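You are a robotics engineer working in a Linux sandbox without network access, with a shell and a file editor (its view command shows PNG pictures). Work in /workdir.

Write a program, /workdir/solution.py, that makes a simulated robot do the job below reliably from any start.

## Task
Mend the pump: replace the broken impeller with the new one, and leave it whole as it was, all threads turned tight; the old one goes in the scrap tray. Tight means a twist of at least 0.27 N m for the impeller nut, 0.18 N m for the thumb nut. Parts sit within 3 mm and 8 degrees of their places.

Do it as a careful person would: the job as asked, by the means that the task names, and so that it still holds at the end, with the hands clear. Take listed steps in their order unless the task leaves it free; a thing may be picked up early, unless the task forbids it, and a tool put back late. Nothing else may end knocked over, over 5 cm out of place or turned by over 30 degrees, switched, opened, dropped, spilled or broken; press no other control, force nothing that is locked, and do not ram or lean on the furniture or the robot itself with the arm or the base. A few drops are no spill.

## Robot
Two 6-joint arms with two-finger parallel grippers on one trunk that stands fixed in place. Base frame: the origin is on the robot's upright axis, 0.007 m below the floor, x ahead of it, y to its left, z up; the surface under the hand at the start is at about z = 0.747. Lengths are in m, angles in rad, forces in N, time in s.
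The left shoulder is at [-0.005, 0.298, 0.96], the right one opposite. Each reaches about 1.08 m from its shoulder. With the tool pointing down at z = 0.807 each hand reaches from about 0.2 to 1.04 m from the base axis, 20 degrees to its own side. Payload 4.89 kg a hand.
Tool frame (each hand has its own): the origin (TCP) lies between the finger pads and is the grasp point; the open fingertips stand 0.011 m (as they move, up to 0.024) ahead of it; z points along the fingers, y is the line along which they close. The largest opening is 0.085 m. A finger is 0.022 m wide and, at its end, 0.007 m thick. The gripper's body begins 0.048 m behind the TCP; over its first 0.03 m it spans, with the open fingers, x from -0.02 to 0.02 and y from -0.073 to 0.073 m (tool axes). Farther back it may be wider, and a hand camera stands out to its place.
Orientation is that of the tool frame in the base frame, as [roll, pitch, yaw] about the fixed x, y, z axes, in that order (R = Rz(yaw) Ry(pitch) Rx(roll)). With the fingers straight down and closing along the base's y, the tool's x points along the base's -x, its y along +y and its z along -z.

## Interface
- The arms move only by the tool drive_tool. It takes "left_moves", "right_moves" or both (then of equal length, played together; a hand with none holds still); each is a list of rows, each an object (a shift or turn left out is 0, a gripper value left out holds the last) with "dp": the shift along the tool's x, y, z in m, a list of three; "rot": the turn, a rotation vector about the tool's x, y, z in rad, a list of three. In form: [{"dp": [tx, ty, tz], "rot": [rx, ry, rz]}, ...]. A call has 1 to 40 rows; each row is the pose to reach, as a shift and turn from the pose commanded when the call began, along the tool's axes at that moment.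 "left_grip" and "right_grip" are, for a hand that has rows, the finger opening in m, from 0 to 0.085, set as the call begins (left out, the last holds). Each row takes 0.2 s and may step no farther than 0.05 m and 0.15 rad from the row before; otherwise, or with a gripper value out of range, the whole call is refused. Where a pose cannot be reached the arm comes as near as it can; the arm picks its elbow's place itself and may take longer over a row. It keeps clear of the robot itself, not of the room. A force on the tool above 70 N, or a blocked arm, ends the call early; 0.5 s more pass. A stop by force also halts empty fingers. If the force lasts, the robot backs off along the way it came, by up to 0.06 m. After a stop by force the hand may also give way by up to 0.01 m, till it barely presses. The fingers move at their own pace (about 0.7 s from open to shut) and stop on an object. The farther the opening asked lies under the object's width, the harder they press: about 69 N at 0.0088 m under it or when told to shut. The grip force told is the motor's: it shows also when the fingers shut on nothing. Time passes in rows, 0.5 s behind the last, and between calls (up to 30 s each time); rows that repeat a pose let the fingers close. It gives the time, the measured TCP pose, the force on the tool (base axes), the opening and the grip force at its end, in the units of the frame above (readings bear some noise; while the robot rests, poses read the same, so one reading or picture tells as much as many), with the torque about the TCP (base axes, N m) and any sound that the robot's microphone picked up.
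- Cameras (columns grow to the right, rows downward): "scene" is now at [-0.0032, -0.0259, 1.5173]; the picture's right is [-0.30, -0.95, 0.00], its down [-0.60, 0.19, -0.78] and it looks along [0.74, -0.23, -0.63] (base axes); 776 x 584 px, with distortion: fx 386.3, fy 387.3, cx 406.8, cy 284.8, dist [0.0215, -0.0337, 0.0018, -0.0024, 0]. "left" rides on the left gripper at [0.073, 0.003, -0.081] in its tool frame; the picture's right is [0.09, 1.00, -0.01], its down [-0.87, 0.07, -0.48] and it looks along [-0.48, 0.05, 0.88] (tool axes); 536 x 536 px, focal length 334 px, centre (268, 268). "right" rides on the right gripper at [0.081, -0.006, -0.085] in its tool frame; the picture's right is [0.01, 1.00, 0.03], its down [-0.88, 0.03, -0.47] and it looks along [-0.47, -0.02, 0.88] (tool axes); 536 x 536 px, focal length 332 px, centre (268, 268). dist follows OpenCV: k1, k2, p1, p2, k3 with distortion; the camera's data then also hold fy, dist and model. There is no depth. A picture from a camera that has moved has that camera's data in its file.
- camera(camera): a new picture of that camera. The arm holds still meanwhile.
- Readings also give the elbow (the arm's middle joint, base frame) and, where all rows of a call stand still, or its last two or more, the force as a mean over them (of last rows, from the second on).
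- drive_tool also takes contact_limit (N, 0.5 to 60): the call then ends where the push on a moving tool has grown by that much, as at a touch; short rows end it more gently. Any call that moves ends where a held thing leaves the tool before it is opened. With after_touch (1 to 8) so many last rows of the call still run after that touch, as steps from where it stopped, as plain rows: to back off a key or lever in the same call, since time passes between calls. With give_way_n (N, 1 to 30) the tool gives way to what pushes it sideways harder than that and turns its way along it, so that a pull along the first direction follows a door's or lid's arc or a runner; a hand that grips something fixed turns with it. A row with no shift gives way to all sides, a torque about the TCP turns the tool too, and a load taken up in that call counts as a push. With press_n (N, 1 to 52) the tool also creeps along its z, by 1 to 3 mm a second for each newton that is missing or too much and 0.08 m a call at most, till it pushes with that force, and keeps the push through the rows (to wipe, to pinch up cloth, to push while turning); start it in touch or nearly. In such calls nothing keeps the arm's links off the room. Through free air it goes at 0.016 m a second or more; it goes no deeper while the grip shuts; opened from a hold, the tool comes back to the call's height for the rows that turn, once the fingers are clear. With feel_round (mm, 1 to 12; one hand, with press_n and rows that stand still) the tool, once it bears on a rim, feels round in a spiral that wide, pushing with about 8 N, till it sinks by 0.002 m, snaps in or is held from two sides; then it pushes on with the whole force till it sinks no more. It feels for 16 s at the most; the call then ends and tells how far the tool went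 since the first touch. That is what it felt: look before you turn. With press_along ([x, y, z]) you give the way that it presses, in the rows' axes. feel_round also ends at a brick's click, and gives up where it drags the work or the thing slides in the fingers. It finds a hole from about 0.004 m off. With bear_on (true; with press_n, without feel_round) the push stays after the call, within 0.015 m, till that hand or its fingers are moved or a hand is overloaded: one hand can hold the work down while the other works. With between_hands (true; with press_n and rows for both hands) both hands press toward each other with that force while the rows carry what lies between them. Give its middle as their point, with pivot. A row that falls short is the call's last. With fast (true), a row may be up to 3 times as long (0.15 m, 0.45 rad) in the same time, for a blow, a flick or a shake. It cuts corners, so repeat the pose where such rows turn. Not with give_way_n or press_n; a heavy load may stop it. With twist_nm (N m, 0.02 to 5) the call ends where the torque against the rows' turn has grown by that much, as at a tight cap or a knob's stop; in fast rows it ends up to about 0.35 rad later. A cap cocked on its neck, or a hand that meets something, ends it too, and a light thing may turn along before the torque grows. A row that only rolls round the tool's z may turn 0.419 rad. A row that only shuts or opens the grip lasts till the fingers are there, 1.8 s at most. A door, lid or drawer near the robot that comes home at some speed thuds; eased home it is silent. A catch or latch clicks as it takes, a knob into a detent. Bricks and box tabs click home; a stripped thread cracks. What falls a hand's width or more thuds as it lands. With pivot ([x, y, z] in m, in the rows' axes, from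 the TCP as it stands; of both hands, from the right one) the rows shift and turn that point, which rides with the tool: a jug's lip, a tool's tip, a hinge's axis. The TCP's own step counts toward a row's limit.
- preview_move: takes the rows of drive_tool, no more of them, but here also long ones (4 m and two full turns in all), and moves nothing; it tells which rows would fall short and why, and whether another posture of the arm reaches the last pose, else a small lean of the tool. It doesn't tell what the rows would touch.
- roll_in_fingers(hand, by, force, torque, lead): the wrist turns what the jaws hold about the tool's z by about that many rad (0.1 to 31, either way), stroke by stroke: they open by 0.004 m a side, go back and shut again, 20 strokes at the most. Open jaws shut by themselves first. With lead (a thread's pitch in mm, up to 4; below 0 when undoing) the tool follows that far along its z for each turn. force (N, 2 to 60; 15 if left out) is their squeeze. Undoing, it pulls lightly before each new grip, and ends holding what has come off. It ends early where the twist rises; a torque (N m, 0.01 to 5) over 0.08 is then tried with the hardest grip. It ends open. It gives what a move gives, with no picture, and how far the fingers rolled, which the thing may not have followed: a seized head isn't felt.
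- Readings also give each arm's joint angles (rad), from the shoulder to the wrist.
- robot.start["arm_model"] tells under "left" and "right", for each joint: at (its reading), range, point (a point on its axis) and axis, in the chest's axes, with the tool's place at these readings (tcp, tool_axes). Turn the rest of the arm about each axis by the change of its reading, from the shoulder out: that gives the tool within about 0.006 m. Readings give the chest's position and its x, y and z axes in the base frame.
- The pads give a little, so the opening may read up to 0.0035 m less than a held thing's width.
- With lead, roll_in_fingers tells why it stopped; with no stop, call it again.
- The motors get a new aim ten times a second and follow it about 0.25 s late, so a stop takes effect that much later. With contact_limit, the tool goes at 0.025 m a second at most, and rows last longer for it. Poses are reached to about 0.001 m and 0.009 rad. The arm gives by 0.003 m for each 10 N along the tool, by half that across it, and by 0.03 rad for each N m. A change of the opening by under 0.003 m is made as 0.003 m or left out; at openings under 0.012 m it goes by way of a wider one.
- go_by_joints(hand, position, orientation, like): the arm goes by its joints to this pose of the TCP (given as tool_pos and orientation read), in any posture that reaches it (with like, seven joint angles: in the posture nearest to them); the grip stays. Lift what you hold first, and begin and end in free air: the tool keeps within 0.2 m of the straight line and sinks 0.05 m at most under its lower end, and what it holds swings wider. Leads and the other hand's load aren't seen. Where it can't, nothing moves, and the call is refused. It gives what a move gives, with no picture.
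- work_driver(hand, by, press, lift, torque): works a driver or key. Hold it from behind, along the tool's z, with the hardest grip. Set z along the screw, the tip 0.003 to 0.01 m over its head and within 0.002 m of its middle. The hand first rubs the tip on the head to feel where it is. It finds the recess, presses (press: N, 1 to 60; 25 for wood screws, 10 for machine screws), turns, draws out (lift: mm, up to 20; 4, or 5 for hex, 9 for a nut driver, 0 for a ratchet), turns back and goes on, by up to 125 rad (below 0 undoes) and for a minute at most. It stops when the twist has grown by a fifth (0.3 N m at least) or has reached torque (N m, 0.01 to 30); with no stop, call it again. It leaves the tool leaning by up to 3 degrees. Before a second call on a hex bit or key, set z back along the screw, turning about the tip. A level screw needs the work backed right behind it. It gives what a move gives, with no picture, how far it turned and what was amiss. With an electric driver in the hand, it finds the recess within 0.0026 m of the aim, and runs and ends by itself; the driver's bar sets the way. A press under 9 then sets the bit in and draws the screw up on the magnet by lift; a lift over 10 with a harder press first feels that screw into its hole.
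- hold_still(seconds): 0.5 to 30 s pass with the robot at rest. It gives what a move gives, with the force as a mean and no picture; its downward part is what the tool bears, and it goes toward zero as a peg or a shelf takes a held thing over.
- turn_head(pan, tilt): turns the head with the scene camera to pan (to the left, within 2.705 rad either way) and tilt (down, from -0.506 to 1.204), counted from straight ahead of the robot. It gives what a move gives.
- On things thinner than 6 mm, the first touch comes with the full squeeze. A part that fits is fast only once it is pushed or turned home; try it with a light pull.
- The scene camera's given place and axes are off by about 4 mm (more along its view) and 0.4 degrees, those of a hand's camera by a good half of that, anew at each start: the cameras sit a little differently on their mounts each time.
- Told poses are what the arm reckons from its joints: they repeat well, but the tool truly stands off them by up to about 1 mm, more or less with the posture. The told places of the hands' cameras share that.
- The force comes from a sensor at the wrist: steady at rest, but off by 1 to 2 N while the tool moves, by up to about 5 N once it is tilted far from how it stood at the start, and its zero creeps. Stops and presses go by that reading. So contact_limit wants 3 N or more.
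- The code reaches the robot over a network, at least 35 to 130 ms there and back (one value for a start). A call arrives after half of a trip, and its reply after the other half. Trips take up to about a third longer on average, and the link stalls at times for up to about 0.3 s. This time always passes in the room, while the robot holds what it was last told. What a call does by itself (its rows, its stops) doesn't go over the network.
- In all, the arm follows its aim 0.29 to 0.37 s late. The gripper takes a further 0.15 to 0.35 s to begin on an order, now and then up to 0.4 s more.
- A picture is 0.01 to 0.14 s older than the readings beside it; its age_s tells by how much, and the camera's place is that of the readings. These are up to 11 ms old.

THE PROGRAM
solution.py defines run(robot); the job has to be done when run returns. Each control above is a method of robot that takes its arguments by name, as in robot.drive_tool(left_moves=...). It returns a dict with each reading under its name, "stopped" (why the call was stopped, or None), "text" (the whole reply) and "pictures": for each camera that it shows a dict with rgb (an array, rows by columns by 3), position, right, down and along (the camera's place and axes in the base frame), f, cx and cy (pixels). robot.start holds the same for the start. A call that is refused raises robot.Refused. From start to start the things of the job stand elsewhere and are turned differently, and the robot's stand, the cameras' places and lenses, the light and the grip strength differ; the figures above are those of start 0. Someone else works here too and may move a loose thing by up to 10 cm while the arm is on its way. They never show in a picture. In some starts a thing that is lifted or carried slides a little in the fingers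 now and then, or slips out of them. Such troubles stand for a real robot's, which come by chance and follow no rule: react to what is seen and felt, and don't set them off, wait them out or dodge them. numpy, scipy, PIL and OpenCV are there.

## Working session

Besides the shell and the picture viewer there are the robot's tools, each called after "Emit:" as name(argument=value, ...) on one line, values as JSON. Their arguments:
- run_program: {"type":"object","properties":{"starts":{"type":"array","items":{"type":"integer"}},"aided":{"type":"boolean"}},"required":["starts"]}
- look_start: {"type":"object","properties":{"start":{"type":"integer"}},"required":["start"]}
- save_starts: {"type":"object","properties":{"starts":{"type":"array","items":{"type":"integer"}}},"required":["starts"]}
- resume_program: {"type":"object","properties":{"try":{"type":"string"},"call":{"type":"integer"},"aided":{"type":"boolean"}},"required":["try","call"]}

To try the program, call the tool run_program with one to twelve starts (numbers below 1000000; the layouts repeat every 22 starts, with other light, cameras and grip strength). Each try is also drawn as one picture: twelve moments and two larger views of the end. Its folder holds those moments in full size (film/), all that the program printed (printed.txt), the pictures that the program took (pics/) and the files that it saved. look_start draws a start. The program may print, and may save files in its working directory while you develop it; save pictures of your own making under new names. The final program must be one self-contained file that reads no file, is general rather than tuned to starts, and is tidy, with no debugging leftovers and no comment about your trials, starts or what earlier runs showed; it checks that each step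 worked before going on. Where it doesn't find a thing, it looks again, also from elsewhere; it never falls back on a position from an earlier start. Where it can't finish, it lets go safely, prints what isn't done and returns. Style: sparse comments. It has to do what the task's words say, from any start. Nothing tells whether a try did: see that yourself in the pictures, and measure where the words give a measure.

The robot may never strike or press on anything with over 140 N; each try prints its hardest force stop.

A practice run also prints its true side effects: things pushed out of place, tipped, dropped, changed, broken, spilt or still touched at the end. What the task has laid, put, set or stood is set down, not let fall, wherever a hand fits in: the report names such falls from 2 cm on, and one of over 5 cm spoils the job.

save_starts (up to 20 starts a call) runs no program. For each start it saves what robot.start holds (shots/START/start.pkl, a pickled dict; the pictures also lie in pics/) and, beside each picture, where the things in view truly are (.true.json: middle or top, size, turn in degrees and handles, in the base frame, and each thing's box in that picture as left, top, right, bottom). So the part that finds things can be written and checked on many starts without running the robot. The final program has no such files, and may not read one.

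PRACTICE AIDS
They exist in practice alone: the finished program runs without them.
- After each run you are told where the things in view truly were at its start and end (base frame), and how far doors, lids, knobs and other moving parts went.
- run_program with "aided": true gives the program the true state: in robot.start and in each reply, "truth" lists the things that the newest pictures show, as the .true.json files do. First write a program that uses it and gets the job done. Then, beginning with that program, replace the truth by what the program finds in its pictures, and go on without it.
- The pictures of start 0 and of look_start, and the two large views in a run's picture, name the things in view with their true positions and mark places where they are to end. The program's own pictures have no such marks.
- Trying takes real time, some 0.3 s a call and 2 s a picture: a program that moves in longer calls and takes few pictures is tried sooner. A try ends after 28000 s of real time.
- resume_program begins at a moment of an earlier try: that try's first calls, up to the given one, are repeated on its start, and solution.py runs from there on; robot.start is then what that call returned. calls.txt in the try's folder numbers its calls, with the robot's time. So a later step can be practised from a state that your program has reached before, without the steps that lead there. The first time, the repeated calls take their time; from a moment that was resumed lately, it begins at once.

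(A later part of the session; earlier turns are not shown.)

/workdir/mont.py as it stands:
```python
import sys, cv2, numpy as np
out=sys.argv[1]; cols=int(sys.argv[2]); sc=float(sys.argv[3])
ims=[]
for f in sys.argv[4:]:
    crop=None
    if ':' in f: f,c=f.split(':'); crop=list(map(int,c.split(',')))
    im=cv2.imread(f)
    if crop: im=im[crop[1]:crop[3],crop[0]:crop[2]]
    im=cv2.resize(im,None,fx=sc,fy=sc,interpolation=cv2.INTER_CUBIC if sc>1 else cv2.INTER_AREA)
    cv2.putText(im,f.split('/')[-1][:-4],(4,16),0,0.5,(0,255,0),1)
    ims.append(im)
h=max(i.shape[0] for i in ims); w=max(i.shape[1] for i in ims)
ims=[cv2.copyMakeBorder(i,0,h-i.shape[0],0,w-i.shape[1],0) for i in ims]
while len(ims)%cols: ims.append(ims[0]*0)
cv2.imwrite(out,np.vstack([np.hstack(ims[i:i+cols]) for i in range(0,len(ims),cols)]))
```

```bash
cd /workdir; grep -v 'joints allow' runs/004_start1/printed.txt | grep -v '    T ' | grep -v '^\[drive {}\]' | head -30; F=($(ls runs/004_start1/pics/*right.png)); python3 mont.py tmp/a.png 3 1 ${F[1]} ${F[3]} ${F[7]} ${F[8]} ${F[13]} runs/004_start1/film/$(ls runs/004_start1/film | tail -1); ls runs/004_start1/film
```

```text
[drive {'contact_limit': 3}] t=10.2 right p=[0.6501, -0.2004, 0.758] o=[-3.142, -0.001, 3.142] F=[-0.9, -0.1, 0.8] T=[0.01, -0.14, 0.0] gap=0.0 gf=36.0 stop=stopped in row 12 (right hand): the force on the tool changed by as much as was asked; the commanded pose now lies on the row's line, as far along as the tool got
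      > stopped in row 12 (right hand): the force on the tool changed by as much as was asked; the commanded pose now lies on the row's line, as far along as the tool got
[hold] t=11.3 right p=[0.6501, -0.2004, 0.758] o=[-3.142, -0.001, 3.142] F=[-1.0, 0.1, 0.9] T=[-0.01, -0.14, 0.0] gap=0.0 gf=35.9 stop=None
[drive {'contact_limit': 3}] t=17.9 right p=[0.6502, -0.2005, 0.7584] o=[-3.142, -0.001, 3.142] F=[-0.3, 0.4, 0.7] T=[-0.05, -0.02, 0.0] gap=0.02 gf=0.0 stop=stopped in row 12 (right hand): the force on the tool changed by as much as was asked; the commanded pose now lies on the row's line, as far along as the tool got
      > stopped in row 12 (right hand): the force on the tool changed by as much as was asked; the commanded pose now lies on the row's line, as far along as the tool got
[hold] t=18.9 right p=[0.6502, -0.2005, 0.7584] o=[-3.142, -0.001, 3.142] F=[0.2, 0.4, 0.4] T=[-0.05, 0.03, 0.0] gap=0.02 gf=0.0 stop=None
[drive {'contact_limit': 3}] t=25.5 right p=[0.6498, -0.2006, 0.7579] o=[-3.142, 0.0, 3.142] F=[-0.6, 0.5, 0.3] T=[-0.06, -0.09, 0.0] gap=0.026 gf=0.0 stop=stopped in row 12 (right hand): the force on the tool changed by as much as was asked; the commanded pose now lies on the row's line, as far along as the tool got
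      > stopped in row 12 (right hand): the force on the tool changed by as much as was asked; the commanded pose now lies on the row's line, as far along as the tool got
[hold] t=26.6 right p=[0.6498, -0.2006, 0.7579] o=[-3.142, 0.0, 3.142] F=[-0.6, 0.2, 0.1] T=[-0.03, -0.11, 0.01] gap=0.026 gf=0.1 stop=None
[drive {'contact_limit': 3}] t=33.5 right p=[0.6499, -0.2, 0.7566] o=[-3.142, 0.0, 3.142] F=[-0.1, 1.0, 0.6] T=[-0.14, -0.02, 0.01] gap=0.04 gf=0.0 stop=stopped in row 14 (right hand): the force on the tool changed by as much as was asked; the commanded pose now lies on the row's line, as far along as the tool got
      > stopped in row 14 (right hand): the force on the tool changed by as much as was asked; the commanded pose now lies on the row's line, as far along as the tool got
[hold] t=34.6 right p=[0.6499, -0.2, 0.7566] o=[-3.142, 0.0, 3.142] F=[0.3, 1.2, 0.0] T=[-0.17, 0.05, 0.01] gap=0.04 gf=0.1 stop=None
[drive {'contact_limit': 3}] t=42.2 right p=[0.65, -0.1999, 0.7531] o=[-3.142, 0.0, 3.142] F=[0.1, 0.8, 0.6] T=[-0.09, 0.02, 0.01] gap=0.06 gf=0.0 stop=stopped in row 17 (right hand): the force on the tool changed by as much as was asked; the commanded pose now lies on the row's line, as far along as the tool got
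      > stopped in row 17 (right hand): the force on the tool changed by as much as was asked; the commanded pose now lies on the row's line, as far along as the tool got
[hold] t=43.2 right p=[0.6501, -0.1999, 0.7531] o=[-3.142, 0.0, 3.142] F=[0.1, 0.9, 0.9] T=[-0.12, 0.01, 0.01] gap=0.06 gf=0.1 stop=None
[drive {'contact_limit': 3}] t=52.8 right p=[0.65, -0.2, 0.7453] o=[-3.141, 0.0, 3.142] F=[0.0, 1.2, 0.7] T=[-0.13, 0.0, 0.0] gap=0.0852 gf=0.3 stop=stopped in row 26 (right hand): the force on the tool changed by as much as was asked; the commanded pose now lies on the row's line, as far along as the tool got
      > stopped in row 26 (right hand): the force on the tool changed by as much as was asked; the commanded pose now lies on the row's line, as far along as the tool got
[hold] t=53.8 right p=[0.6501, -0.2001, 0.7453] o=[-3.141, 0.0, 3.142] F=[-0.3, 0.7, 0.3] T=[-0.08, -0.03, 0.01] gap=0.0848 gf=0.3 stop=None
[roll] t=98.6 right p=[0.8039, -0.1369, 0.907] o=[-3.133, 0.0, -1.84] F=[-0.3, 0.3, 0.0] T=[-0.04, -0.04, -0.02] gap=0.0388 gf=0.1 stop=None
      > fingers rolled: -6.283
      > strokes: 4
[roll] t=134.8 right p=[0.804, -0.1366, 0.9092] o=[-3.135, 0.009, -1.836] F=[-0.8, 0.6, -0.4] T=[-0.08, -0.12, -0.01] gap=0.0388 gf=0.1 stop=None
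      > fingers rolled: -6.283
      > strokes: 4
[roll] t=170.2 right p=[0.8042, -0.1376, 0.9107] o=[3.126, 0.021, -1.831] F=[-1.0, 0.4, -0.4] T=[-0.05, -0.15, 0.01] gap=0.0388 gf=0.0 stop=None
      > fingers rolled: -6.283
      > strokes: 4
[roll] t=207.2 right p=[0.8044, -0.1378, 0.9116] o=[3.109, 0.019, -1.832] F=[-0.3, 1.2, 0.2] T=[-0.16, -0.05, 0.0] gap=0.0388 gf=0.1 stop=None
      > fingers rolled: -6.283
      > strokes: 4
00_0s.png
01_6s.png
02_18s.png
03_26s.png
04_34s.png
05_42s.png
06_59s.png
07_99s.png
08_135s.png
09_170s.png
10_244s.png
11_244s.png
```

View /workdir/tmp/a.png

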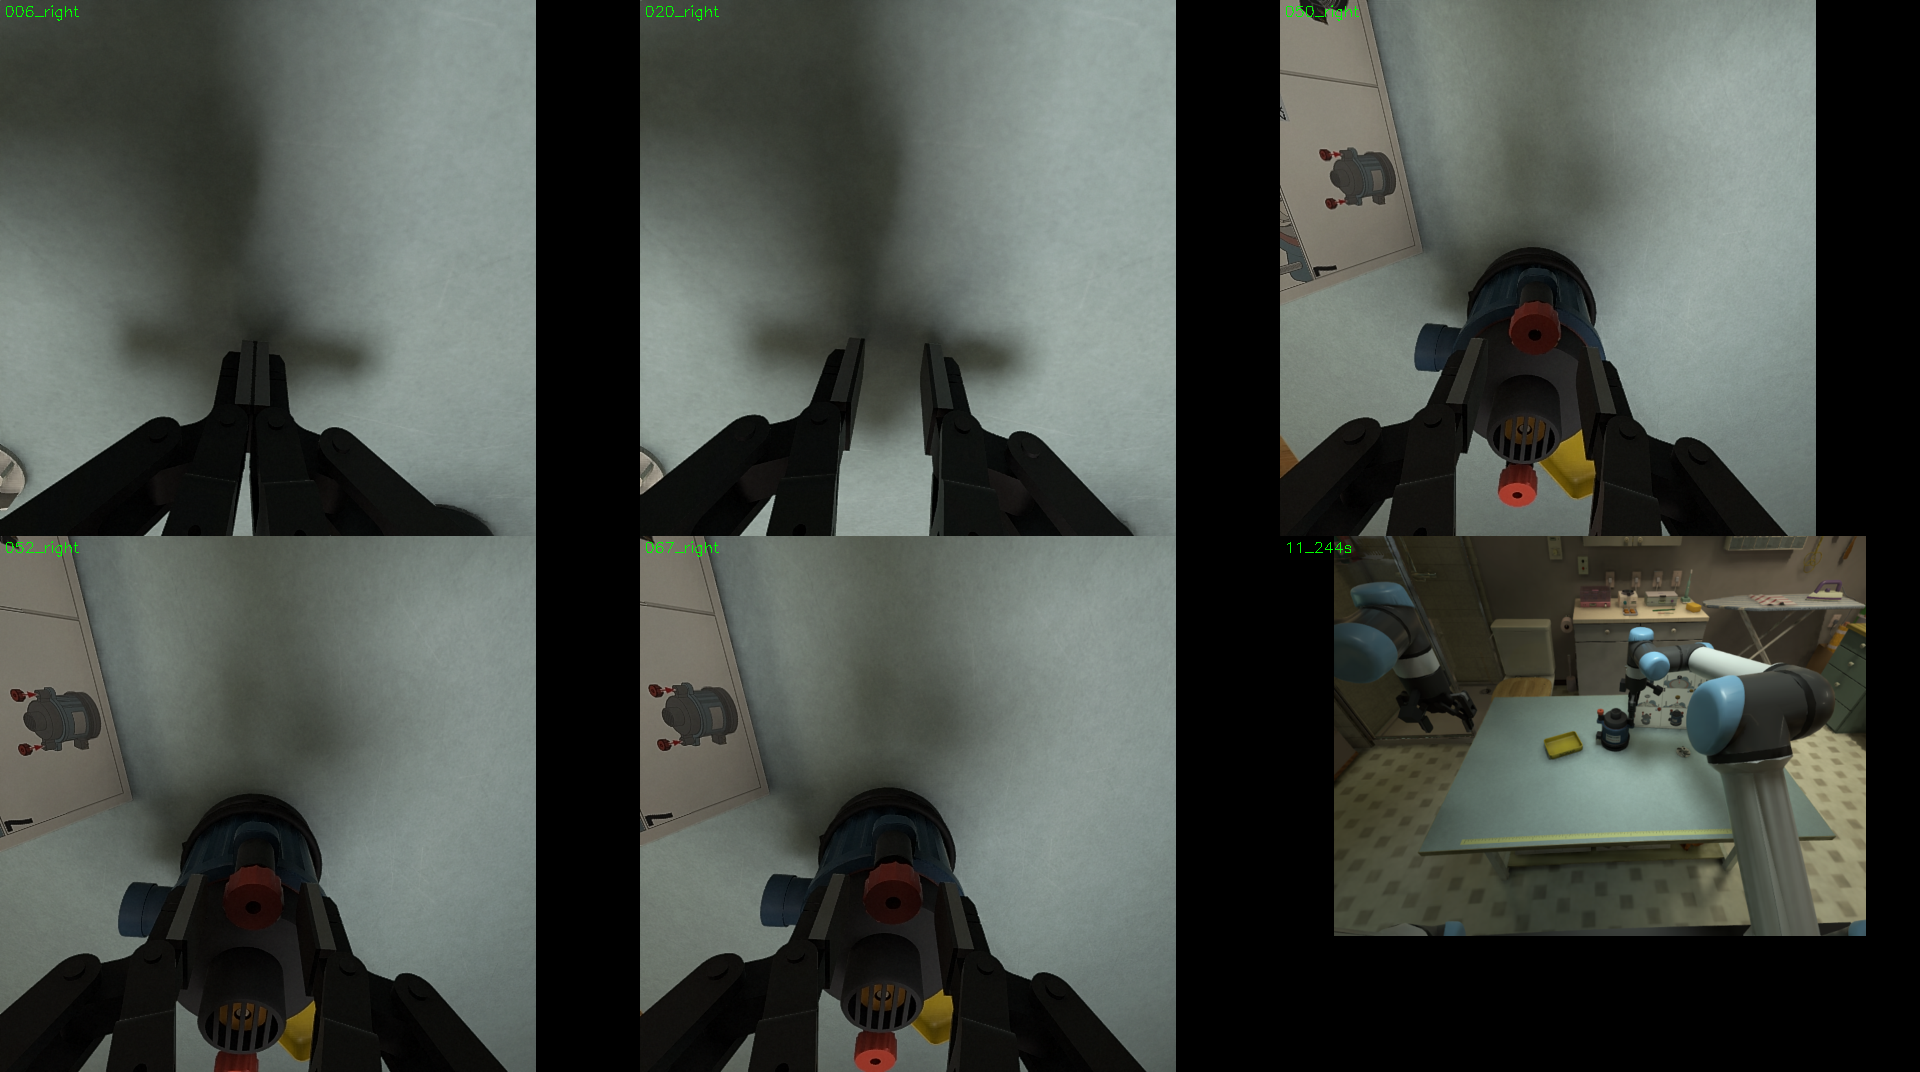

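```bash
cd /workdir; cat > base.py <<'EOF'
import numpy as np, cv2, pickle, time
from scipy.spatial.transform import Rotation as Rot
T0 = time.time()
def log(*a):
    with open('log.txt', 'a') as f: print(*a, file=f)
def down(yaw=0.0, pitch=0.0):
    return Rot.from_euler('z', yaw).as_matrix() @ Rot.from_euler('y', -pitch).as_matrix() @ np.diag([-1.0, 1.0, -1.0])
def tip(g): return float(np.interp(g, [0, .01, .02, .026, .04, .06, .085], [.024, .0244, .0243, .0239, .0226, .0191, .0113]))
class Arm:
    def __init__(s, robot, side, state):
        s.robot, s.side, s.state = robot, side, state
    def rd(s, k): return s.state['last'][f'{s.side}_{k}']
    @property
    def p(s): return np.array(s.rd('tool_pos'))
    @property
    def R(s): return Rot.from_euler('xyz', s.rd('orientation')).as_matrix()
    @property
    def yaw(s): return float(np.arctan2(-s.R[1,0], -s.R[0,0]))
    @property
    def q6(s): return s.rd('joint angles')[-1]
    def note(s, r, tag=''):
        s.state['last'] = r
        log(f"[{tag}] {time.time()-T0:.0f} t={r['time']} {s.side[0]} p={s.rd('tool_pos')} z={np.round(s.R[:2,2]*1000).astype(int)} yaw={s.yaw:.3f} q6={s.q6} F={s.rd('ft_force')} T={s.rd('ft_torque')} gap={s.rd('finger_gap')} gf={s.rd('grasp_force')}".replace(', ', ','))
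        for l in r['text'].split('\n'):
            if not l.startswith(('left','right','time','chest','head')): log('      >', l[:200].split('; the commanded')[0])
        return r
    def drive(s, rows, grip=None, tag='', **kw):
        a = {f'{s.side}_moves': rows}
        if grip is not None: a[f'{s.side}_grip'] = float(grip)
        return s.note(s.robot.drive_tool(**a, **kw), tag)
    def goto(s, p, R=None, grip=None, step=0.04, tag='goto', **kw):
        R = s.R if R is None else R
        dp = s.R.T @ (np.array(p) - s.p); rv = Rot.from_matrix(s.R.T @ R).as_rotvec()
        n = int(max(1, np.ceil(np.linalg.norm(dp)/step), np.ceil(np.linalg.norm(rv)/0.14)))
        n = min(n, 40)
        return s.drive([{'dp': list(dp*i/n), 'rot': list(rv*i/n)} for i in range(1, n+1)], grip, tag, **kw)
    def turn(s, a, dz=0.0, step=0.41, tag='turn', **kw):
        n = int(np.ceil(abs(a)/step))
        return s.drive([{'dp': [0,0,dz*i/n], 'rot': [0,0,a*i/n]} for i in range(1, n+1)], tag=tag, **kw)
    def dz(s, d, step=0.01, tag='dz', **kw):
        n = min(40, int(np.ceil(abs(d)/step)))
        return s.drive([{'dp': [0,0,d*i/n]} for i in range(1, n+1)], tag=tag, **kw)
    def grip(s, g): return s.drive([{}], g, 'grip')
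    def hold(s, t=0.5): return s.note(s.robot.hold_still(seconds=t), 'hold')
    def look(s, name=None):
        r = s.robot.camera(camera=s.side)
        if name:
            cv2.imwrite(f'v_{name}.png', r['pictures'][s.side]['rgb'][..., ::-1])
            pickle.dump(dict(pic=r['pictures'][s.side], p=s.p, R=s.R, truth=r.get('truth')), open(f'v_{name}.pkl', 'wb'))
        return r
def truth(r, name):
    return [t for t in r['truth'] if name in t['name']]
def show(r, *names):
    for t in r['truth']:
        if 'leaflet' in t['name']: continue
        if not names or any(n in t['name'] for n in names): log('    T', t['name'], t.get('centre'), t.get('size'), t.get('yaw'), t.get('tilt'), t.get('foot_top_z'))
EOF
cat > e3.py <<'EOF'
def run(robot):
    st = {'last': robot.start}
    L, A = Arm(robot, 'left', st), Arm(robot, 'right', st)
    nuts = sorted(truth(robot.start, 'thumb nut'), key=lambda t: t['centre'][1])
    for z in (0.77, 0.92, 0.98):
        for r in (0.86, 0.88, 0.90, 0.92):
            p = np.array([0.06+r*np.cos(0.4), -0.42+r*np.sin(0.4), z])
            pr = robot.preview_move(right_moves=[{'dp': list(A.R.T @ (p-A.p))}])
            log(z, r, pr['text'][:130].replace('\n', '|'))
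    log(pr.keys())
    L.goto([0.5, 0.35, 1.1]); L.hold(); L.hold(2)
    n = nuts[0]; top = n['foot_top_z'][1]; xy = n['centre'][:2]
    A.goto([*xy, top+0.06], down(), grip=0.036); A.hold(); A.hold(2)
    A.goto([*xy, top+0.06], down()); A.hold()
    q = A.q6
    A.turn(0.4); sg = np.sign(A.q6-q); log('sign', sg)
    A.turn(2.8 - sg*A.q6); A.hold()
    A.goto([*xy, top+0.03], down(A.yaw))
    A.goto([*xy, top+0.015], down(A.yaw), step=0.005)
    for i in range(12):
        A.grip(0.023)
        A.turn(-5.6, -0.001*5.6/6.283, fast=(i%2==1), step=1.2 if i%2 else 0.41)
        if i >= 4:
            A.dz(-0.0015)
            show(A.look(), 'thumb')
            if A.rd('ft_force')[2] > -1.5: break
            A.dz(0.0015)
        A.grip(0.034)
        A.turn(5.6, fast=True, step=1.2)
    A.dz(-0.03, step=0.005)
    show(A.look('off'))
EOF
cat base.py e3.py > solution.py
```

```text
(no output)
```

Emit:
run_program(starts=[1], aided=true)

```text
start 1: the program crashed; ended at 27 s after 29 calls; force stops 0; side effects: the hand isn't clear of sp body; sp thumb1 was turned back after it was tightened; picture: runs/005_start1/film.png
truly, at the start (base frame, m): spare sump pump middle [0.83, -0.08, 0.813], turned -105.0 degrees; new impeller middle [0.751, -0.353, 0.745], turned 6.0 degrees; intake cover middle [0.82, -0.077, 0.873], turned -105.0 degrees; impeller nut middle [0.82, -0.077, 0.887], turned -105.0 degrees; thumb nut middle [0.837, -0.017, 0.882], turned 135.0 degrees; thumb nut middle [0.804, -0.137, 0.882], turned -105.0 degrees; scrap top [0.795, 0.139, 0.738], turned -68.0 degrees; scrap tray middle [0.795, 0.139, 0.748], turned -68.0 degrees; sump pump leaflet middle [0.99, -0.362, 0.864], turned -96.0 degrees
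truly, at the end (base frame, m): spare sump pump middle [0.83, -0.08, 0.813], turned -105.0 degrees; new impeller middle [0.751, -0.353, 0.745], turned 6.0 degrees; intake cover middle [0.82, -0.077, 0.873], turned -105.0 degrees; impeller nut middle [0.82, -0.077, 0.887], turned -105.0 degrees; thumb nut middle [0.837, -0.017, 0.882], turned 135.0 degrees; thumb nut middle [0.804, -0.137, 0.882], turned -145.0 degrees; scrap top [0.795, 0.139, 0.738], turned -68.0 degrees; sump pump leaflet middle [0.99, -0.362, 0.864], turned -96.0 degrees; scrap tray middle [0.795, 0.139, 0.748], turned -68.0 degrees
Traceback (most recent call last):
  File "solution.py", line 85, in run
    A.turn(5.6, fast=True, step=1.2)
    ~~~~~~^^^^^^^^^^^^^^^^^^^^^^^^^^
  File "solution.py", line 39, in turn
    return s.drive([{'dp': [0,0,dz*i/n], 'rot': [0,0,a*i/n]} for i in range(1, n+1)], tag=tag, **kw)
           ~~~~~~~^^^^^^^^^^^^^^^^^^^^^^^^^^^^^^^^^^^^^^^^^^^^^^^^^^^^^^^^^^^^^^^^^^^^^^^^^^^^^^^^^^
  File "solution.py", line 30, in drive
    return s.note(s.robot.drive_tool(**a, **kw), tag)
                  ~~~~~~~~~~~~~~~~~~^^^^^^^^^^^
Refused: row 1 steps farther than a row can; nothing moved
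```

```bash
cd /workdir; D=$(ls -d runs/* | tail -1); cat $D/log.txt
```

```text
0.77 0.86 every row is in reach
0.77 0.88 every row is in reach
0.77 0.9 every row is in reach
0.77 0.92 every row is in reach
0.92 0.86 every row is in reach
0.92 0.88 every row is in reach
0.92 0.9 every row is in reach
0.92 0.92 right hand would fall short: row 1 (row 1: joint 3 at its end (1 is at the shoulder); short by 0.024 m and 0.0 rad; no clear postu
0.98 0.86 every row is in reach
0.98 0.88 every row is in reach
0.98 0.9 right hand would fall short: row 1 (row 1: joint 3 at its end (1 is at the shoulder); short by 0.02 m and 0.0 rad; no clear postur
0.98 0.92 right hand would fall short: row 1 (row 1: joint 3 at its end (1 is at the shoulder); short by 0.047 m and 0.0 rad; no clear postu
dict_keys(['stopped', 'text', 'right hand would fall short', 'truth', 'pictures'])
[goto] 3 t=2.6 l p=[0.4994,0.3501,1.1] z=[ 2 -4] yaw=0.001 q6=-0.15 F=[0.2,0.3,0.7] T=[-0.02,0.03,-0.01] gap=0.0852 gf=0.1
[hold] 3 t=3.7 l p=[0.4998,0.3497,1.1001] z=[ 0 -2] yaw=0.001 q6=-0.148 F=[0.4,0.5,0.9] T=[-0.06,0.06,-0.01] gap=0.0852 gf=0.0
[hold] 5 t=6.3 l p=[0.4998,0.3498,1.1002] z=[ 0 -2] yaw=0.001 q6=-0.148 F=[0.3,0.1,0.7] T=[-0.01,0.03,-0.01] gap=0.0852 gf=0.1
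[goto] 7 t=8.7 r p=[0.8042,-0.1369,0.9504] z=[-4 -4] yaw=-0.001 q6=0.195 F=[-0.2,0.5,-0.1] T=[-0.08,-0.04,0.0] gap=0.036 gf=0.0
[hold] 8 t=9.8 r p=[0.804,-0.1374,0.9506] z=[-4 -2] yaw=-0.002 q6=0.195 F=[0.0,0.5,0.2] T=[-0.08,-0.01,-0.01] gap=0.036 gf=0.0
[hold] 9 t=12.4 r p=[0.804,-0.1374,0.9506] z=[-4 -2] yaw=-0.002 q6=0.195 F=[0.1,0.8,0.1] T=[-0.1,0.01,0.0] gap=0.036 gf=0.1
[goto] 10 t=13.3 r p=[0.804,-0.1373,0.9517] z=[ 5 -2] yaw=-0.002 q6=0.195 F=[0.1,0.6,-0.3] T=[-0.08,0.01,0.0] gap=0.036 gf=0.0
[hold] 11 t=14.3 r p=[0.8039,-0.1373,0.9515] z=[ 5 -2] yaw=-0.002 q6=0.195 F=[0.1,0.5,-0.1] T=[-0.07,0.0,0.0] gap=0.036 gf=0.1
[turn] 12 t=15.2 r p=[0.8039,-0.1373,0.9507] z=[6 5] yaw=-0.402 q6=0.595 F=[-0.1,1.2,0.4] T=[-0.16,-0.02,-0.01] gap=0.036 gf=0.1
sign 1.0
[turn] 13 t=17.2 r p=[0.8039,-0.1374,0.9514] z=[ 7 -2] yaw=-2.604 q6=2.8 F=[-0.4,0.5,0.3] T=[-0.07,-0.05,0.0] gap=0.036 gf=0.0
[hold] 14 t=18.3 r p=[0.8039,-0.1374,0.9513] z=[ 6 -3] yaw=-2.601 q6=2.796 F=[-0.6,0.3,0.0] T=[-0.05,-0.09,0.01] gap=0.036 gf=0.2
[goto] 15 t=19.2 r p=[0.8044,-0.1361,0.9212] z=[-2  7] yaw=-2.601 q6=2.794 F=[0.2,-0.1,0.2] T=[0.02,0.01,0.01] gap=0.036 gf=0.1
[goto] 16 t=20.7 r p=[0.8039,-0.1374,0.9056] z=[-1 -2] yaw=-2.601 q6=2.796 F=[0.3,0.7,0.8] T=[-0.11,0.03,0.0] gap=0.036 gf=0.1
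[grip] 19 t=22.2 r p=[0.8039,-0.1374,0.9057] z=[-1 -2] yaw=-2.601 q6=2.796 F=[0.4,0.6,0.8] T=[-0.1,0.05,-0.01] gap=0.026 gf=16.1
[turn] 29 t=25.7 r p=[0.8041,-0.1373,0.9065] z=[1 1] yaw=2.994 q6=-2.8 F=[0.1,0.2,0.7] T=[-0.03,0.0,-0.01] gap=0.026 gf=17.1
[grip] 32 t=27.0 r p=[0.8041,-0.1373,0.9065] z=[1 1] yaw=2.995 q6=-2.801 F=[0.1,0.9,0.2] T=[-0.12,0.0,0.0] gap=0.0344 gf=0.0
```

```bash
cd /workdir; python3 - <<'EOF'
s=open('base.py').read()
s=s.replace("""        s.robot, s.side, s.state = robot, side, state
""","""        s.robot, s.side, s.state = robot, side, state
        s.cp, s.cR = s.p, down(s.yaw)
""")
s=s.replace("""        return s.note(s.robot.drive_tool(**a, **kw), tag)
""","""        r = s.robot.drive_tool(**a, **kw)
        s.state['last'] = r
        d = s.cR @ np.array(rows[-1].get('dp', [0,0,0.])); rv = np.array(rows[-1].get('rot', [0,0,0.]))
        if 'feel_round' in kw or 'give_way_n' in kw:
            s.cp = s.p
            if rv.any(): s.cR = down(s.yaw)
        elif r['stopped'] or 'press_n' in kw:
            u = d/np.linalg.norm(d) if d.any() else np.array([0,0,1.])
            s.cp = s.cp + u*(u @ (s.p - s.cp))
            if rv.any(): s.cR = down(s.yaw)
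        else:
            s.cp = s.cp + d; s.cR = s.cR @ Rot.from_rotvec(rv).as_matrix()
        return s.note(r, tag)
""")
s=s.replace("R = s.R if R is None else R","R = s.cR if R is None else R").replace("dp = s.R.T @ (np.array(p) - s.p); rv = Rot.from_matrix(s.R.T @ R)","dp = s.cR.T @ (np.array(p) - s.cp); rv = Rot.from_matrix(s.cR.T @ R)")
s=s.replace("p={s.rd('tool_pos')} z=","p={s.rd('tool_pos')} e={np.round((s.p-s.cp)*1e4).astype(int)} z=")
open('base.py','w').write(s)
EOF
cat > e3.py <<'EOF'
def undo(A, n, name, w, pitch=0.001, first=4):
    top = n['foot_top_z'][1]; xy = n['centre'][:2]
    A.goto([*xy, top+0.06], down(), grip=w+0.01)
    A.turn(2.8 - A.q6)
    A.goto([*xy, top+0.03])
    A.goto([*xy, top+0.015], step=0.003)
    for i in range(14):
        A.grip(w-0.003)
        A.turn(-5.6, -pitch*5.6/6.283)
        if i >= first:
            A.dz(-0.002)
            show(A.look(), name)
            if A.rd('ft_force')[2] > -1.5: break
            A.dz(0.002)
        A.grip(w+0.008)
        A.turn(5.6)
    A.dz(-0.03, step=0.005)
    show(A.look(), name)
def run(robot):
    st = {'last': robot.start}
    L, A = Arm(robot, 'left', st), Arm(robot, 'right', st)
    nuts = sorted(truth(robot.start, 'thumb nut'), key=lambda t: t['centre'][1])
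    L.goto([0.5, 0.35, 1.1]); L.drive([{}]*3, tag='still'); L.drive([{}]*8, tag='still')
    for step in (0.04, 0.01, 0.003, 0.001):
        L.dz(0.03, step=step); L.dz(-0.03, step=step)
    undo(A, nuts[0], 'thumb', 0.026)
EOF
cat base.py e3.py > solution.py
```

```text
(no output)
```

Emit:
run_program(starts=[1], aided=true)

```text
start 1: the program ran to its end; ended at 97 s after 44 calls; force stops 0; side effects: sp thumb1 is still touched; picture: runs/006_start1/film.png
truly, at the start (base frame, m): spare sump pump middle [0.83, -0.08, 0.813], turned -105.0 degrees; new impeller middle [0.751, -0.353, 0.745], turned 6.0 degrees; intake cover middle [0.82, -0.077, 0.873], turned -105.0 degrees; impeller nut middle [0.82, -0.077, 0.887], turned -105.0 degrees; thumb nut middle [0.837, -0.017, 0.882], turned 135.0 degrees; thumb nut middle [0.804, -0.137, 0.882], turned -105.0 degrees; scrap top [0.795, 0.139, 0.738], turned -68.0 degrees; scrap tray middle [0.795, 0.139, 0.748], turned -68.0 degrees; sump pump leaflet middle [0.99, -0.362, 0.864], turned -96.0 degrees
truly, at the end (base frame, m): spare sump pump middle [0.83, -0.08, 0.813], turned -105.0 degrees; new impeller middle [0.751, -0.353, 0.745], turned 6.0 degrees; intake cover middle [0.82, -0.077, 0.873], turned -105.0 degrees; impeller nut middle [0.82, -0.077, 0.887], turned -105.0 degrees; thumb nut middle [0.837, -0.017, 0.882], turned 135.0 degrees; thumb nut middle [0.804, -0.137, 0.919], turned 20.0 degrees; scrap top [0.795, 0.139, 0.738], turned -68.0 degrees; sump pump leaflet middle [0.99, -0.362, 0.864], turned -96.0 degrees; scrap tray middle [0.795, 0.139, 0.748], turned -68.0 degrees
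```

```bash
cd /workdir; D=$(ls -d runs/* | tail -1); head -20 $D/log.txt | cut -c1-130; echo ...;  tail -32 $D/log.txt | grep -v '^\[grip' | grep -v '0.837, -0.017'
```

```text
[goto] 1 t=1.7 l p=[0.4994,0.3504,1.1001] e=[-6  4  1] z=[ 2 -4] yaw=0.001 q6=-0.152 F=[0.3,0.3,0.7] T=[-0.02,0.03,-0.03] gap=0.08
[still] 2 t=3.0 l p=[0.4994,0.3498,1.1002] e=[-6 -2  2] z=[ 0 -2] yaw=0.001 q6=-0.148 F=[0.1,0.1,0.6] T=[0.01,0.0,-0.02] gap=0.085
[still] 4 t=5.3 l p=[0.4994,0.3498,1.1002] e=[-6 -2  2] z=[ 0 -2] yaw=0.001 q6=-0.148 F=[0.2,0.3,0.9] T=[-0.02,0.02,-0.02] gap=0.0
[dz] 5 t=6.2 l p=[0.4999,0.3499,1.0706] e=[-1 -1  6] z=[ 0 -2] yaw=0.001 q6=-0.148 F=[0.3,0.7,1.0] T=[-0.09,0.05,0.0] gap=0.0852 g
[dz] 6 t=7.2 l p=[0.4995,0.3498,1.0999] e=[-5 -2 -1] z=[ 0 -2] yaw=0.001 q6=-0.148 F=[0.3,0.4,-0.1] T=[-0.04,0.06,-0.01] gap=0.085
[dz] 7 t=8.4 l p=[0.5001,0.35,1.0699] e=[ 1  0 -1] z=[ 0 -2] yaw=0.001 q6=-0.148 F=[0.1,0.6,0.4] T=[-0.07,0.01,-0.01] gap=0.0852 g
[dz] 8 t=9.7 l p=[0.4994,0.3498,1.0996] e=[-6 -2 -4] z=[ 0 -2] yaw=0.001 q6=-0.148 F=[0.0,0.3,-0.5] T=[-0.03,0.0,-0.03] gap=0.0852
[dz] 10 t=12.4 l p=[0.4996,0.3497,1.0698] e=[-4 -3 -2] z=[ 0 -2] yaw=0.001 q6=-0.148 F=[-0.3,0.6,0.5] T=[-0.07,-0.04,-0.01] gap=0.
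[dz] 12 t=15.2 l p=[0.4999,0.35,1.1002] e=[-1  0  2] z=[ 0 -2] yaw=0.001 q6=-0.15 F=[0.2,0.6,-0.3] T=[-0.07,0.03,-0.02] gap=0.0852
[dz] 17 t=21.9 l p=[0.5004,0.3501,1.0702] e=[4 1 2] z=[ 0 -2] yaw=0.001 q6=-0.148 F=[0.0,0.3,1.1] T=[-0.04,0.02,0.0] gap=0.0852 gf
[dz] 21 t=28.6 l p=[0.4997,0.3496,1.1003] e=[-3 -4  3] z=[ 0 -2] yaw=0.001 q6=-0.148 F=[0.2,0.5,-0.2] T=[-0.08,0.02,-0.02] gap=0.0
[goto] 23 t=31.1 r p=[0.8043,-0.1374,0.9506] e=[ 3 -4 -4] z=[-3 -2] yaw=0.001 q6=0.194 F=[-0.2,0.4,-0.9] T=[-0.06,-0.03,0.0] gap=0
[turn] 25 t=33.1 r p=[0.8042,-0.1372,0.9506] e=[ 2 -2 -4] z=[0 4] yaw=-2.608 q6=2.8 F=[-0.5,0.7,0.1] T=[-0.1,-0.07,-0.01] gap=0.03
[goto] 25 t=34.0 r p=[0.8044,-0.1369,0.921] e=[4 1 0] z=[-1  4] yaw=-2.605 q6=2.798 F=[0.0,0.2,-0.5] T=[-0.01,0.0,0.0] gap=0.036 g
[goto] 27 t=36.0 r p=[0.8043,-0.1379,0.9058] e=[ 3 -9 -2] z=[-1  4] yaw=-2.605 q6=2.796 F=[-0.2,1.4,0.7] T=[-0.19,-0.03,-0.01] gap
[grip] 31 t=37.5 r p=[0.804,-0.137,0.9055] e=[ 0  0 -5] z=[-3  0] yaw=-2.605 q6=2.798 F=[-0.1,0.9,0.2] T=[0.02,0.03,0.0] gap=0.026
[turn] 43 t=41.0 r p=[0.8041,-0.1373,0.9066] e=[ 1 -3 -3] z=[-2  2] yaw=2.993 q6=-2.8 F=[-0.1,0.3,0.5] T=[-0.05,-0.04,-0.03] gap=0
[grip] 46 t=42.3 r p=[0.8041,-0.1372,0.9066] e=[ 1 -2 -3] z=[-2  2] yaw=2.993 q6=-2.8 F=[0.0,0.8,0.2] T=[-0.12,-0.01,-0.01] gap=0.
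[turn] 49 t=45.8 r p=[0.8041,-0.1371,0.9065] e=[ 1 -1 -4] z=[-4 -2] yaw=-2.606 q6=2.8 F=[-0.5,1.1,0.5] T=[-0.15,-0.07,-0.01] gap=0
[grip] 52 t=47.3 r p=[0.8041,-0.1371,0.9065] e=[ 1 -1 -4] z=[-4 -2] yaw=-2.606 q6=2.8 F=[-0.2,1.0,0.7] T=[-0.14,-0.01,-0.01] gap=0
...
[turn] 43 t=41.0 r p=[0.8041,-0.1373,0.9066] e=[ 1 -3 -3] z=[-2  2] yaw=2.993 q6=-2.8 F=[-0.1,0.3,0.5] T=[-0.05,-0.04,-0.03] gap=0.026 gf=16.8
[turn] 49 t=45.8 r p=[0.8041,-0.1371,0.9065] e=[ 1 -1 -4] z=[-4 -2] yaw=-2.606 q6=2.8 F=[-0.5,1.1,0.5] T=[-0.15,-0.07,-0.01] gap=0.0344 gf=0.1
[turn] 65 t=50.8 r p=[0.8042,-0.1374,0.9074] e=[ 2 -4 -4] z=[-3  1] yaw=2.994 q6=-2.8 F=[0.5,0.7,0.7] T=[-0.1,0.02,-0.02] gap=0.026 gf=15.9
[turn] 71 t=55.6 r p=[0.8042,-0.1373,0.9073] e=[ 2 -3 -5] z=[-3  0] yaw=-2.608 q6=2.8 F=[-0.2,0.1,0.8] T=[0.0,-0.03,-0.01] gap=0.034 gf=0.0
[turn] 88 t=60.8 r p=[0.8042,-0.1375,0.9081] e=[ 2 -5 -6] z=[1 4] yaw=2.996 q6=-2.803 F=[0.0,0.7,0.1] T=[-0.08,-0.02,-0.02] gap=0.0256 gf=15.8
[turn] 93 t=65.6 r p=[0.8041,-0.1373,0.9082] e=[ 1 -3 -5] z=[ 4 -2] yaw=-2.608 q6=2.803 F=[0.3,0.8,0.0] T=[-0.11,0.04,-0.02] gap=0.034 gf=0.0
[turn] 109 t=71.3 r p=[0.8042,-0.1372,0.9095] e=[ 2 -2 -1] z=[-1 -4] yaw=2.994 q6=-2.8 F=[-1.2,-0.3,0.0] T=[0.03,-0.19,-0.01] gap=0.0248 gf=17.6
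[turn] 114 t=76.2 r p=[0.8041,-0.137,0.9096] e=[1 0 0] z=[-3  0] yaw=-2.610 q6=2.803 F=[-0.2,0.8,0.1] T=[-0.12,-0.03,0.0] gap=0.034 gf=0.0
[turn] 129 t=81.0 r p=[0.8039,-0.1374,0.9104] e=[-1 -4 -1] z=[-3  1] yaw=2.990 q6=-2.796 F=[0.7,0.2,0.4] T=[0.0,0.02,-0.03] gap=0.024 gf=3.0
[dz] 132 t=81.9 r p=[0.804,-0.1374,0.9104] e=[  0  -4 -21] z=[-4  0] yaw=2.988 q6=-2.794 F=[0.5,0.0,-5.0] T=[0.02,-0.01,0.02] gap=0.024 gf=3.4
    T thumb nut [0.804, -0.137, 0.886] [0.026, 0.026, 0.018] 59.0 0 [0.877, 0.895]
[dz] 135 t=82.9 r p=[0.804,-0.1374,0.9104] e=[ 0 -4 -1] z=[-4  0] yaw=2.988 q6=-2.794 F=[-0.6,-0.3,-1.2] T=[0.01,0.02,0.01] gap=0.024 gf=3.7
[turn] 140 t=87.7 r p=[0.8039,-0.1372,0.9101] e=[-1 -2 -4] z=[-2  3] yaw=-2.610 q6=2.801 F=[0.7,0.4,0.2] T=[-0.05,0.09,0.01] gap=0.034 gf=0.0
[turn] 156 t=93.5 r p=[0.804,-0.1374,0.9111] e=[ 0 -4 -2] z=[-2  0] yaw=2.994 q6=-2.8 F=[-0.2,0.4,0.2] T=[-0.05,-0.01,-0.01] gap=0.0248 gf=17.9
[dz] 159 t=94.5 r p=[0.8038,-0.1374,0.9132] e=[-2 -4 -1] z=[-2  0] yaw=2.994 q6=-2.798 F=[0.2,1.0,0.4] T=[-0.12,0.02,-0.01] gap=0.0248 gf=17.3
    T thumb nut [0.804, -0.137, 0.889] [0.026, 0.026, 0.018] 20.0 0 [0.88, 0.898]
[dz] 163 t=96.4 r p=[0.8039,-0.1372,0.9432] e=[-1 -2 -1] z=[-2  0] yaw=2.994 q6=-2.798 F=[-0.1,0.7,-0.6] T=[-0.09,-0.01,-0.01] gap=0.0248 gf=18.1
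    T thumb nut [0.804, -0.137, 0.919] [0.026, 0.026, 0.018] 20.0 0 [0.91, 0.928]
```

```bash
cd /workdir; cat >> base.py <<'EOF'
def begin(robot):
    st = {'last': robot.hold_still(seconds=0.5)}
    return Arm(robot, 'left', st), Arm(robot, 'right', st)
def undo(A, n, name, w, pitch=0.001, first=4, depth=0.009):
    top = n['foot_top_z'][1]; xy = n['centre'][:2]
    A.goto([*xy, top+0.06], grip=w+0.01)
    A.turn(2.9 - A.q6)
    A.goto([*xy, top+0.03])
    A.goto([*xy, top+0.024-depth], step=0.003)
    for i in range(14):
        A.grip(w-0.006)
        A.turn(-5.8, -pitch*5.8/6.283)
        if i >= first:
            A.dz(-0.002)
            show(A.look(), *name)
            if A.rd('ft_force')[2] > -1.5: break
            A.dz(0.002)
        A.grip(w+0.008)
        A.turn(5.8)
    A.dz(-0.03, step=0.005)
    show(A.look(), *name)
def setdown(A, xy, z, g):
    A.goto([*xy, A.cp[2]])
    A.goto([*xy, z+0.008])
    A.dz(0.02, step=0.002, contact_limit=3)
    A.grip(g)
    A.dz(-0.04, step=0.02)
def view(A, target, dist, R, name):
    pic = A.look()['pictures'][A.side]
    cp = A.R.T @ (pic['position'] - A.p); ca = A.R.T @ pic['along']
    A.goto(np.array(target) - R @ (cp + ca*dist), R)
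    return A.look(name)
EOF
cat > e4.py <<'EOF'
def run(robot):
    L, A = begin(robot)
    A.turn(0.2 - A.q6)
    A.look('nut_in_hand')
    setdown(A, [0.62, -0.30], 0.734+0.018+0.015, 0.036)
    r = A.look('nut_table'); show(r, 'thumb')
    A.goto([0.62, -0.3, 0.96])
    undo(A, {'centre': [0.837, -0.017, 0.882], 'foot_top_z': [0.873, 0.891]}, ['thumb'], 0.026, first=4)
    A.turn(0.2 - A.q6)
    A.dz(-0.015)
    setdown(A, [0.62, -0.22], 0.734+0.018+0.015, 0.036)
    A.goto([0.62, -0.22, 0.96], down(np.radians(-15)), grip=0.06)
    A.goto([0.82, -0.077, 0.96])
    A.look('cover')
    A.goto([0.82, -0.077, 0.9+0.0226-0.016], step=0.01)
    A.grip(0.03)
    A.hold()
    A.dz(-0.004, step=0.001)
    A.dz(-0.07, step=0.005)
    A.hold()
    show(A.look('cover_up'))
    setdown(A, [0.62, -0.09], 0.734+0.054+0.0066, 0.06)
    show(A.look('cover_table'), 'cover')
    A.goto([0.62, -0.09, 0.96], down(), grip=0.085)
    c = [0.82, -0.077, 0.87]
    show(view(A, c, 0.16, down(), 'in0'))
    view(A, c, 0.18, down(0, 0.5), 'in1')
    view(A, c, 0.18, down(0, 1.0), 'in2')
    A.goto([0.78, -0.077, 0.97], down())
EOF
cat base.py e4.py > solution.py
```

```text
(no output)
```

Emit:
resume_program(try="006_start1", call=44, aided=true)

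```text
start 1: the program ran to its end; ended at 210 s after 70 calls; force stops 0; side effects: none; picture: runs/007_start1/film.png
truly, at the start (base frame, m): spare sump pump middle [0.83, -0.08, 0.813], turned -105.0 degrees; new impeller middle [0.751, -0.353, 0.745], turned 6.0 degrees; intake cover middle [0.82, -0.077, 0.873], turned -105.0 degrees; impeller nut middle [0.82, -0.077, 0.887], turned -105.0 degrees; thumb nut middle [0.837, -0.017, 0.882], turned 135.0 degrees; thumb nut middle [0.804, -0.137, 0.882], turned -105.0 degrees; scrap top [0.795, 0.139, 0.738], turned -68.0 degrees; scrap tray middle [0.795, 0.139, 0.748], turned -68.0 degrees; sump pump leaflet middle [0.99, -0.362, 0.864], turned -96.0 degrees
truly, at the end (base frame, m): spare sump pump middle [0.83, -0.08, 0.813], turned -105.0 degrees; new impeller middle [0.751, -0.353, 0.745], turned 6.0 degrees; impeller washer middle [0.82, -0.077, 0.88], turned -105.0 degrees; intake cover middle [0.62, -0.09, 0.761], turned -105.0 degrees; impeller nut middle [0.82, -0.077, 0.887], turned -105.0 degrees; thumb nut middle [0.62, -0.22, 0.743], turned 180.0 degrees; thumb nut middle [0.621, -0.3, 0.743], turned -152.0 degrees; broken impeller middle [0.82, -0.077, 0.867], turned -105.0 degrees; scrap top [0.795, 0.139, 0.738], turned -68.0 degrees; scrap tray middle [0.795, 0.139, 0.748], turned -68.0 degrees; sump pump leaflet middle [0.99, -0.362, 0.864], turned -96.0 degrees
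```

```bash
cd /workdir; D=$(ls -d runs/* | tail -1); grep -A1 '^\[grip' $D/log.txt | grep turn | grep 'q6=-' | cut -c1-170; tail -42 $D/log.txt | grep -v 'goto' | cut -c1-170; python3 mont.py tmp/a.png 4 0.9 $D/v_{nut_in_hand,nut_table,cover,cover_up,cover_table,in0,in1,in2}.png
```

```text
[turn] 207 t=122.5 r p=[0.8374,-0.0173,0.9071] e=[ 4 -3  2] z=[2 4] yaw=-3.060 q6=-2.899 F=[0.0,1.0,0.3] T=[-0.11,-0.01,-0.02] gap=0.0252 gf=22.3
[turn] 225 t=132.6 r p=[0.8374,-0.0173,0.9079] e=[ 4 -3  1] z=[0 0] yaw=-3.062 q6=-2.897 F=[-0.2,1.2,0.2] T=[-0.07,-0.04,-0.03] gap=0.0252 gf=20.5
[turn] 240 t=142.8 r p=[0.8371,-0.0171,0.9092] e=[ 1 -1  4] z=[3 2] yaw=-3.060 q6=-2.899 F=[0.2,-0.3,-0.5] T=[0.07,0.04,-0.03] gap=0.026 gf=26.2
[turn] 258 t=153.6 r p=[0.837,-0.0171,0.9097] e=[ 0 -1  0] z=[2 4] yaw=-3.058 q6=-2.902 F=[0.2,0.4,-0.6] T=[-0.08,0.02,-0.02] gap=0.0244 gf=16.6
[turn] 274 t=163.6 r p=[0.8366,-0.0171,0.9108] e=[-4 -1  2] z=[-2  3] yaw=-3.057 q6=-2.902 F=[0.0,1.0,0.2] T=[-0.12,-0.03,0.0] gap=0.026 gf=23.6
[dz] 293 t=175.9 r p=[0.6206,-0.2201,0.767] e=[ 6 -1  0] z=[ 0 -2] yaw=0.123 q6=-0.005 F=[-0.6,0.5,0.5] T=[-0.06,-0.09,0.0] gap=0.0256 gf=23.8
      > stopped in row 6 (right hand): the force on the tool changed by as much as was asked
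[grip] 294 t=177.2 r p=[0.6206,-0.2201,0.767] e=[ 6 -1  0] z=[ 0 -2] yaw=0.123 q6=-0.005 F=[-0.4,0.3,0.5] T=[-0.05,-0.05,0.01] gap=0.036 gf=0.2
[dz] 295 t=178.3 r p=[0.6203,-0.22,0.8075] e=[3 0 5] z=[ 0 -2] yaw=0.123 q6=-0.007 F=[-0.2,0.8,-0.2] T=[-0.11,-0.03,-0.01] gap=0.036 gf=0.1
[grip] 303 t=185.4 r p=[0.8204,-0.0767,0.9063] e=[ 4  3 -3] z=[ 1 -1] yaw=-0.260 q6=0.522 F=[-0.5,1.0,0.5] T=[-0.11,-0.09,0.0] gap=0.042 gf=44.6
[hold] 306 t=186.5 r p=[0.8204,-0.0767,0.9063] e=[ 4  3 -3] z=[ 1 -1] yaw=-0.260 q6=0.522 F=[-0.5,1.0,0.6] T=[-0.11,-0.09,0.0] gap=0.042 gf=44.6
[dz] 309 t=188.0 r p=[0.8204,-0.077,0.9108] e=[4 0 2] z=[ 1 -1] yaw=-0.260 q6=0.522 F=[-0.3,0.6,-0.9] T=[-0.07,-0.05,-0.01] gap=0.042 gf=44.4
[dz] 315 t=191.7 r p=[0.8205,-0.077,0.9806] e=[5 0 0] z=[ 1 -1] yaw=-0.260 q6=0.522 F=[-0.7,0.6,-1.1] T=[-0.09,-0.11,-0.01] gap=0.042 gf=45.1
[hold] 317 t=192.8 r p=[0.8204,-0.077,0.9805] e=[ 4  0 -1] z=[ 1 -1] yaw=-0.260 q6=0.522 F=[-0.3,0.5,-1.6] T=[-0.07,-0.04,0.0] gap=0.042 gf=45.0
    T spare sump pump [0.83, -0.08, 0.813] [0.153, 0.142, 0.159] -105.0 0 [0.734, 0.893]
    T new impeller [0.751, -0.353, 0.745] [0.056, 0.053, 0.022] 6.0 0 [0.734, 0.756]
    T intake cover [0.82, -0.077, 0.947] [0.144, 0.092, 0.053] -105.0 0 [0.92, 0.974]
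    T thumb nut [0.62, -0.22, 0.743] [0.026, 0.026, 0.018] 180.0 0 [0.734, 0.752]
    T thumb nut [0.621, -0.3, 0.743] [0.026, 0.026, 0.018] -152.0 0 [0.734, 0.752]
    T scrap None [0.133, 0.099] -68.0 None None
    T scrap tray [0.795, 0.139, 0.748] [0.14, 0.105, 0.028] -68.0 0 [0.734, 0.762]
[dz] 326 t=198.3 r p=[0.6198,-0.0903,0.794] e=[-2 -3  0] z=[ 1 -1] yaw=-0.260 q6=0.585 F=[-0.9,0.4,0.5] T=[-0.06,-0.11,0.01] gap=0.042 gf=44.5
      > stopped in row 6 (right hand): the force on the tool changed by as much as was asked
[grip] 328 t=199.6 r p=[0.6198,-0.0902,0.794] e=[-2 -2  0] z=[ 1 -1] yaw=-0.260 q6=0.585 F=[-0.3,0.3,0.3] T=[-0.05,-0.04,0.01] gap=0.06 gf=0.1
[dz] 329 t=200.7 r p=[0.6203,-0.0901,0.8345] e=[ 3 -1  5] z=[ 1 -1] yaw=-0.260 q6=0.585 F=[0.2,1.4,-0.3] T=[-0.19,0.04,-0.01] gap=0.06 gf=0.0
    T intake cover [0.62, -0.09, 0.761] [0.144, 0.092, 0.053] -105.0 0 [0.734, 0.787]
    T spare sump pump [0.83, -0.08, 0.813] [0.153, 0.142, 0.159] -105.0 0 [0.734, 0.893]
    T new impeller [0.751, -0.353, 0.745] [0.056, 0.053, 0.022] 6.0 0 [0.734, 0.756]
    T impeller washer [0.82, -0.077, 0.88] [0.026, 0.026, 0.003] -105.0 0 [0.878, 0.881]
    T intake cover [0.62, -0.09, 0.761] [0.144, 0.092, 0.053] -105.0 0 [0.734, 0.787]
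    T impeller nut [0.82, -0.077, 0.887] [0.025, 0.025, 0.012] -105.0 0 [0.881, 0.893]
    T thumb nut [0.62, -0.22, 0.743] [0.026, 0.026, 0.018] 180.0 0 [0.734, 0.752]
    T thumb nut [0.621, -0.3, 0.743] [0.026, 0.026, 0.018] -152.0 0 [0.734, 0.752]
    T broken impeller [0.82, -0.077, 0.867] [0.056, 0.053, 0.022] -105.0 0 [0.856, 0.878]
    T scrap None [0.133, 0.099] -68.0 None None
    T scrap tray [0.795, 0.139, 0.748] [0.14, 0.105, 0.028] -68.0 0 [0.734, 0.762]
```

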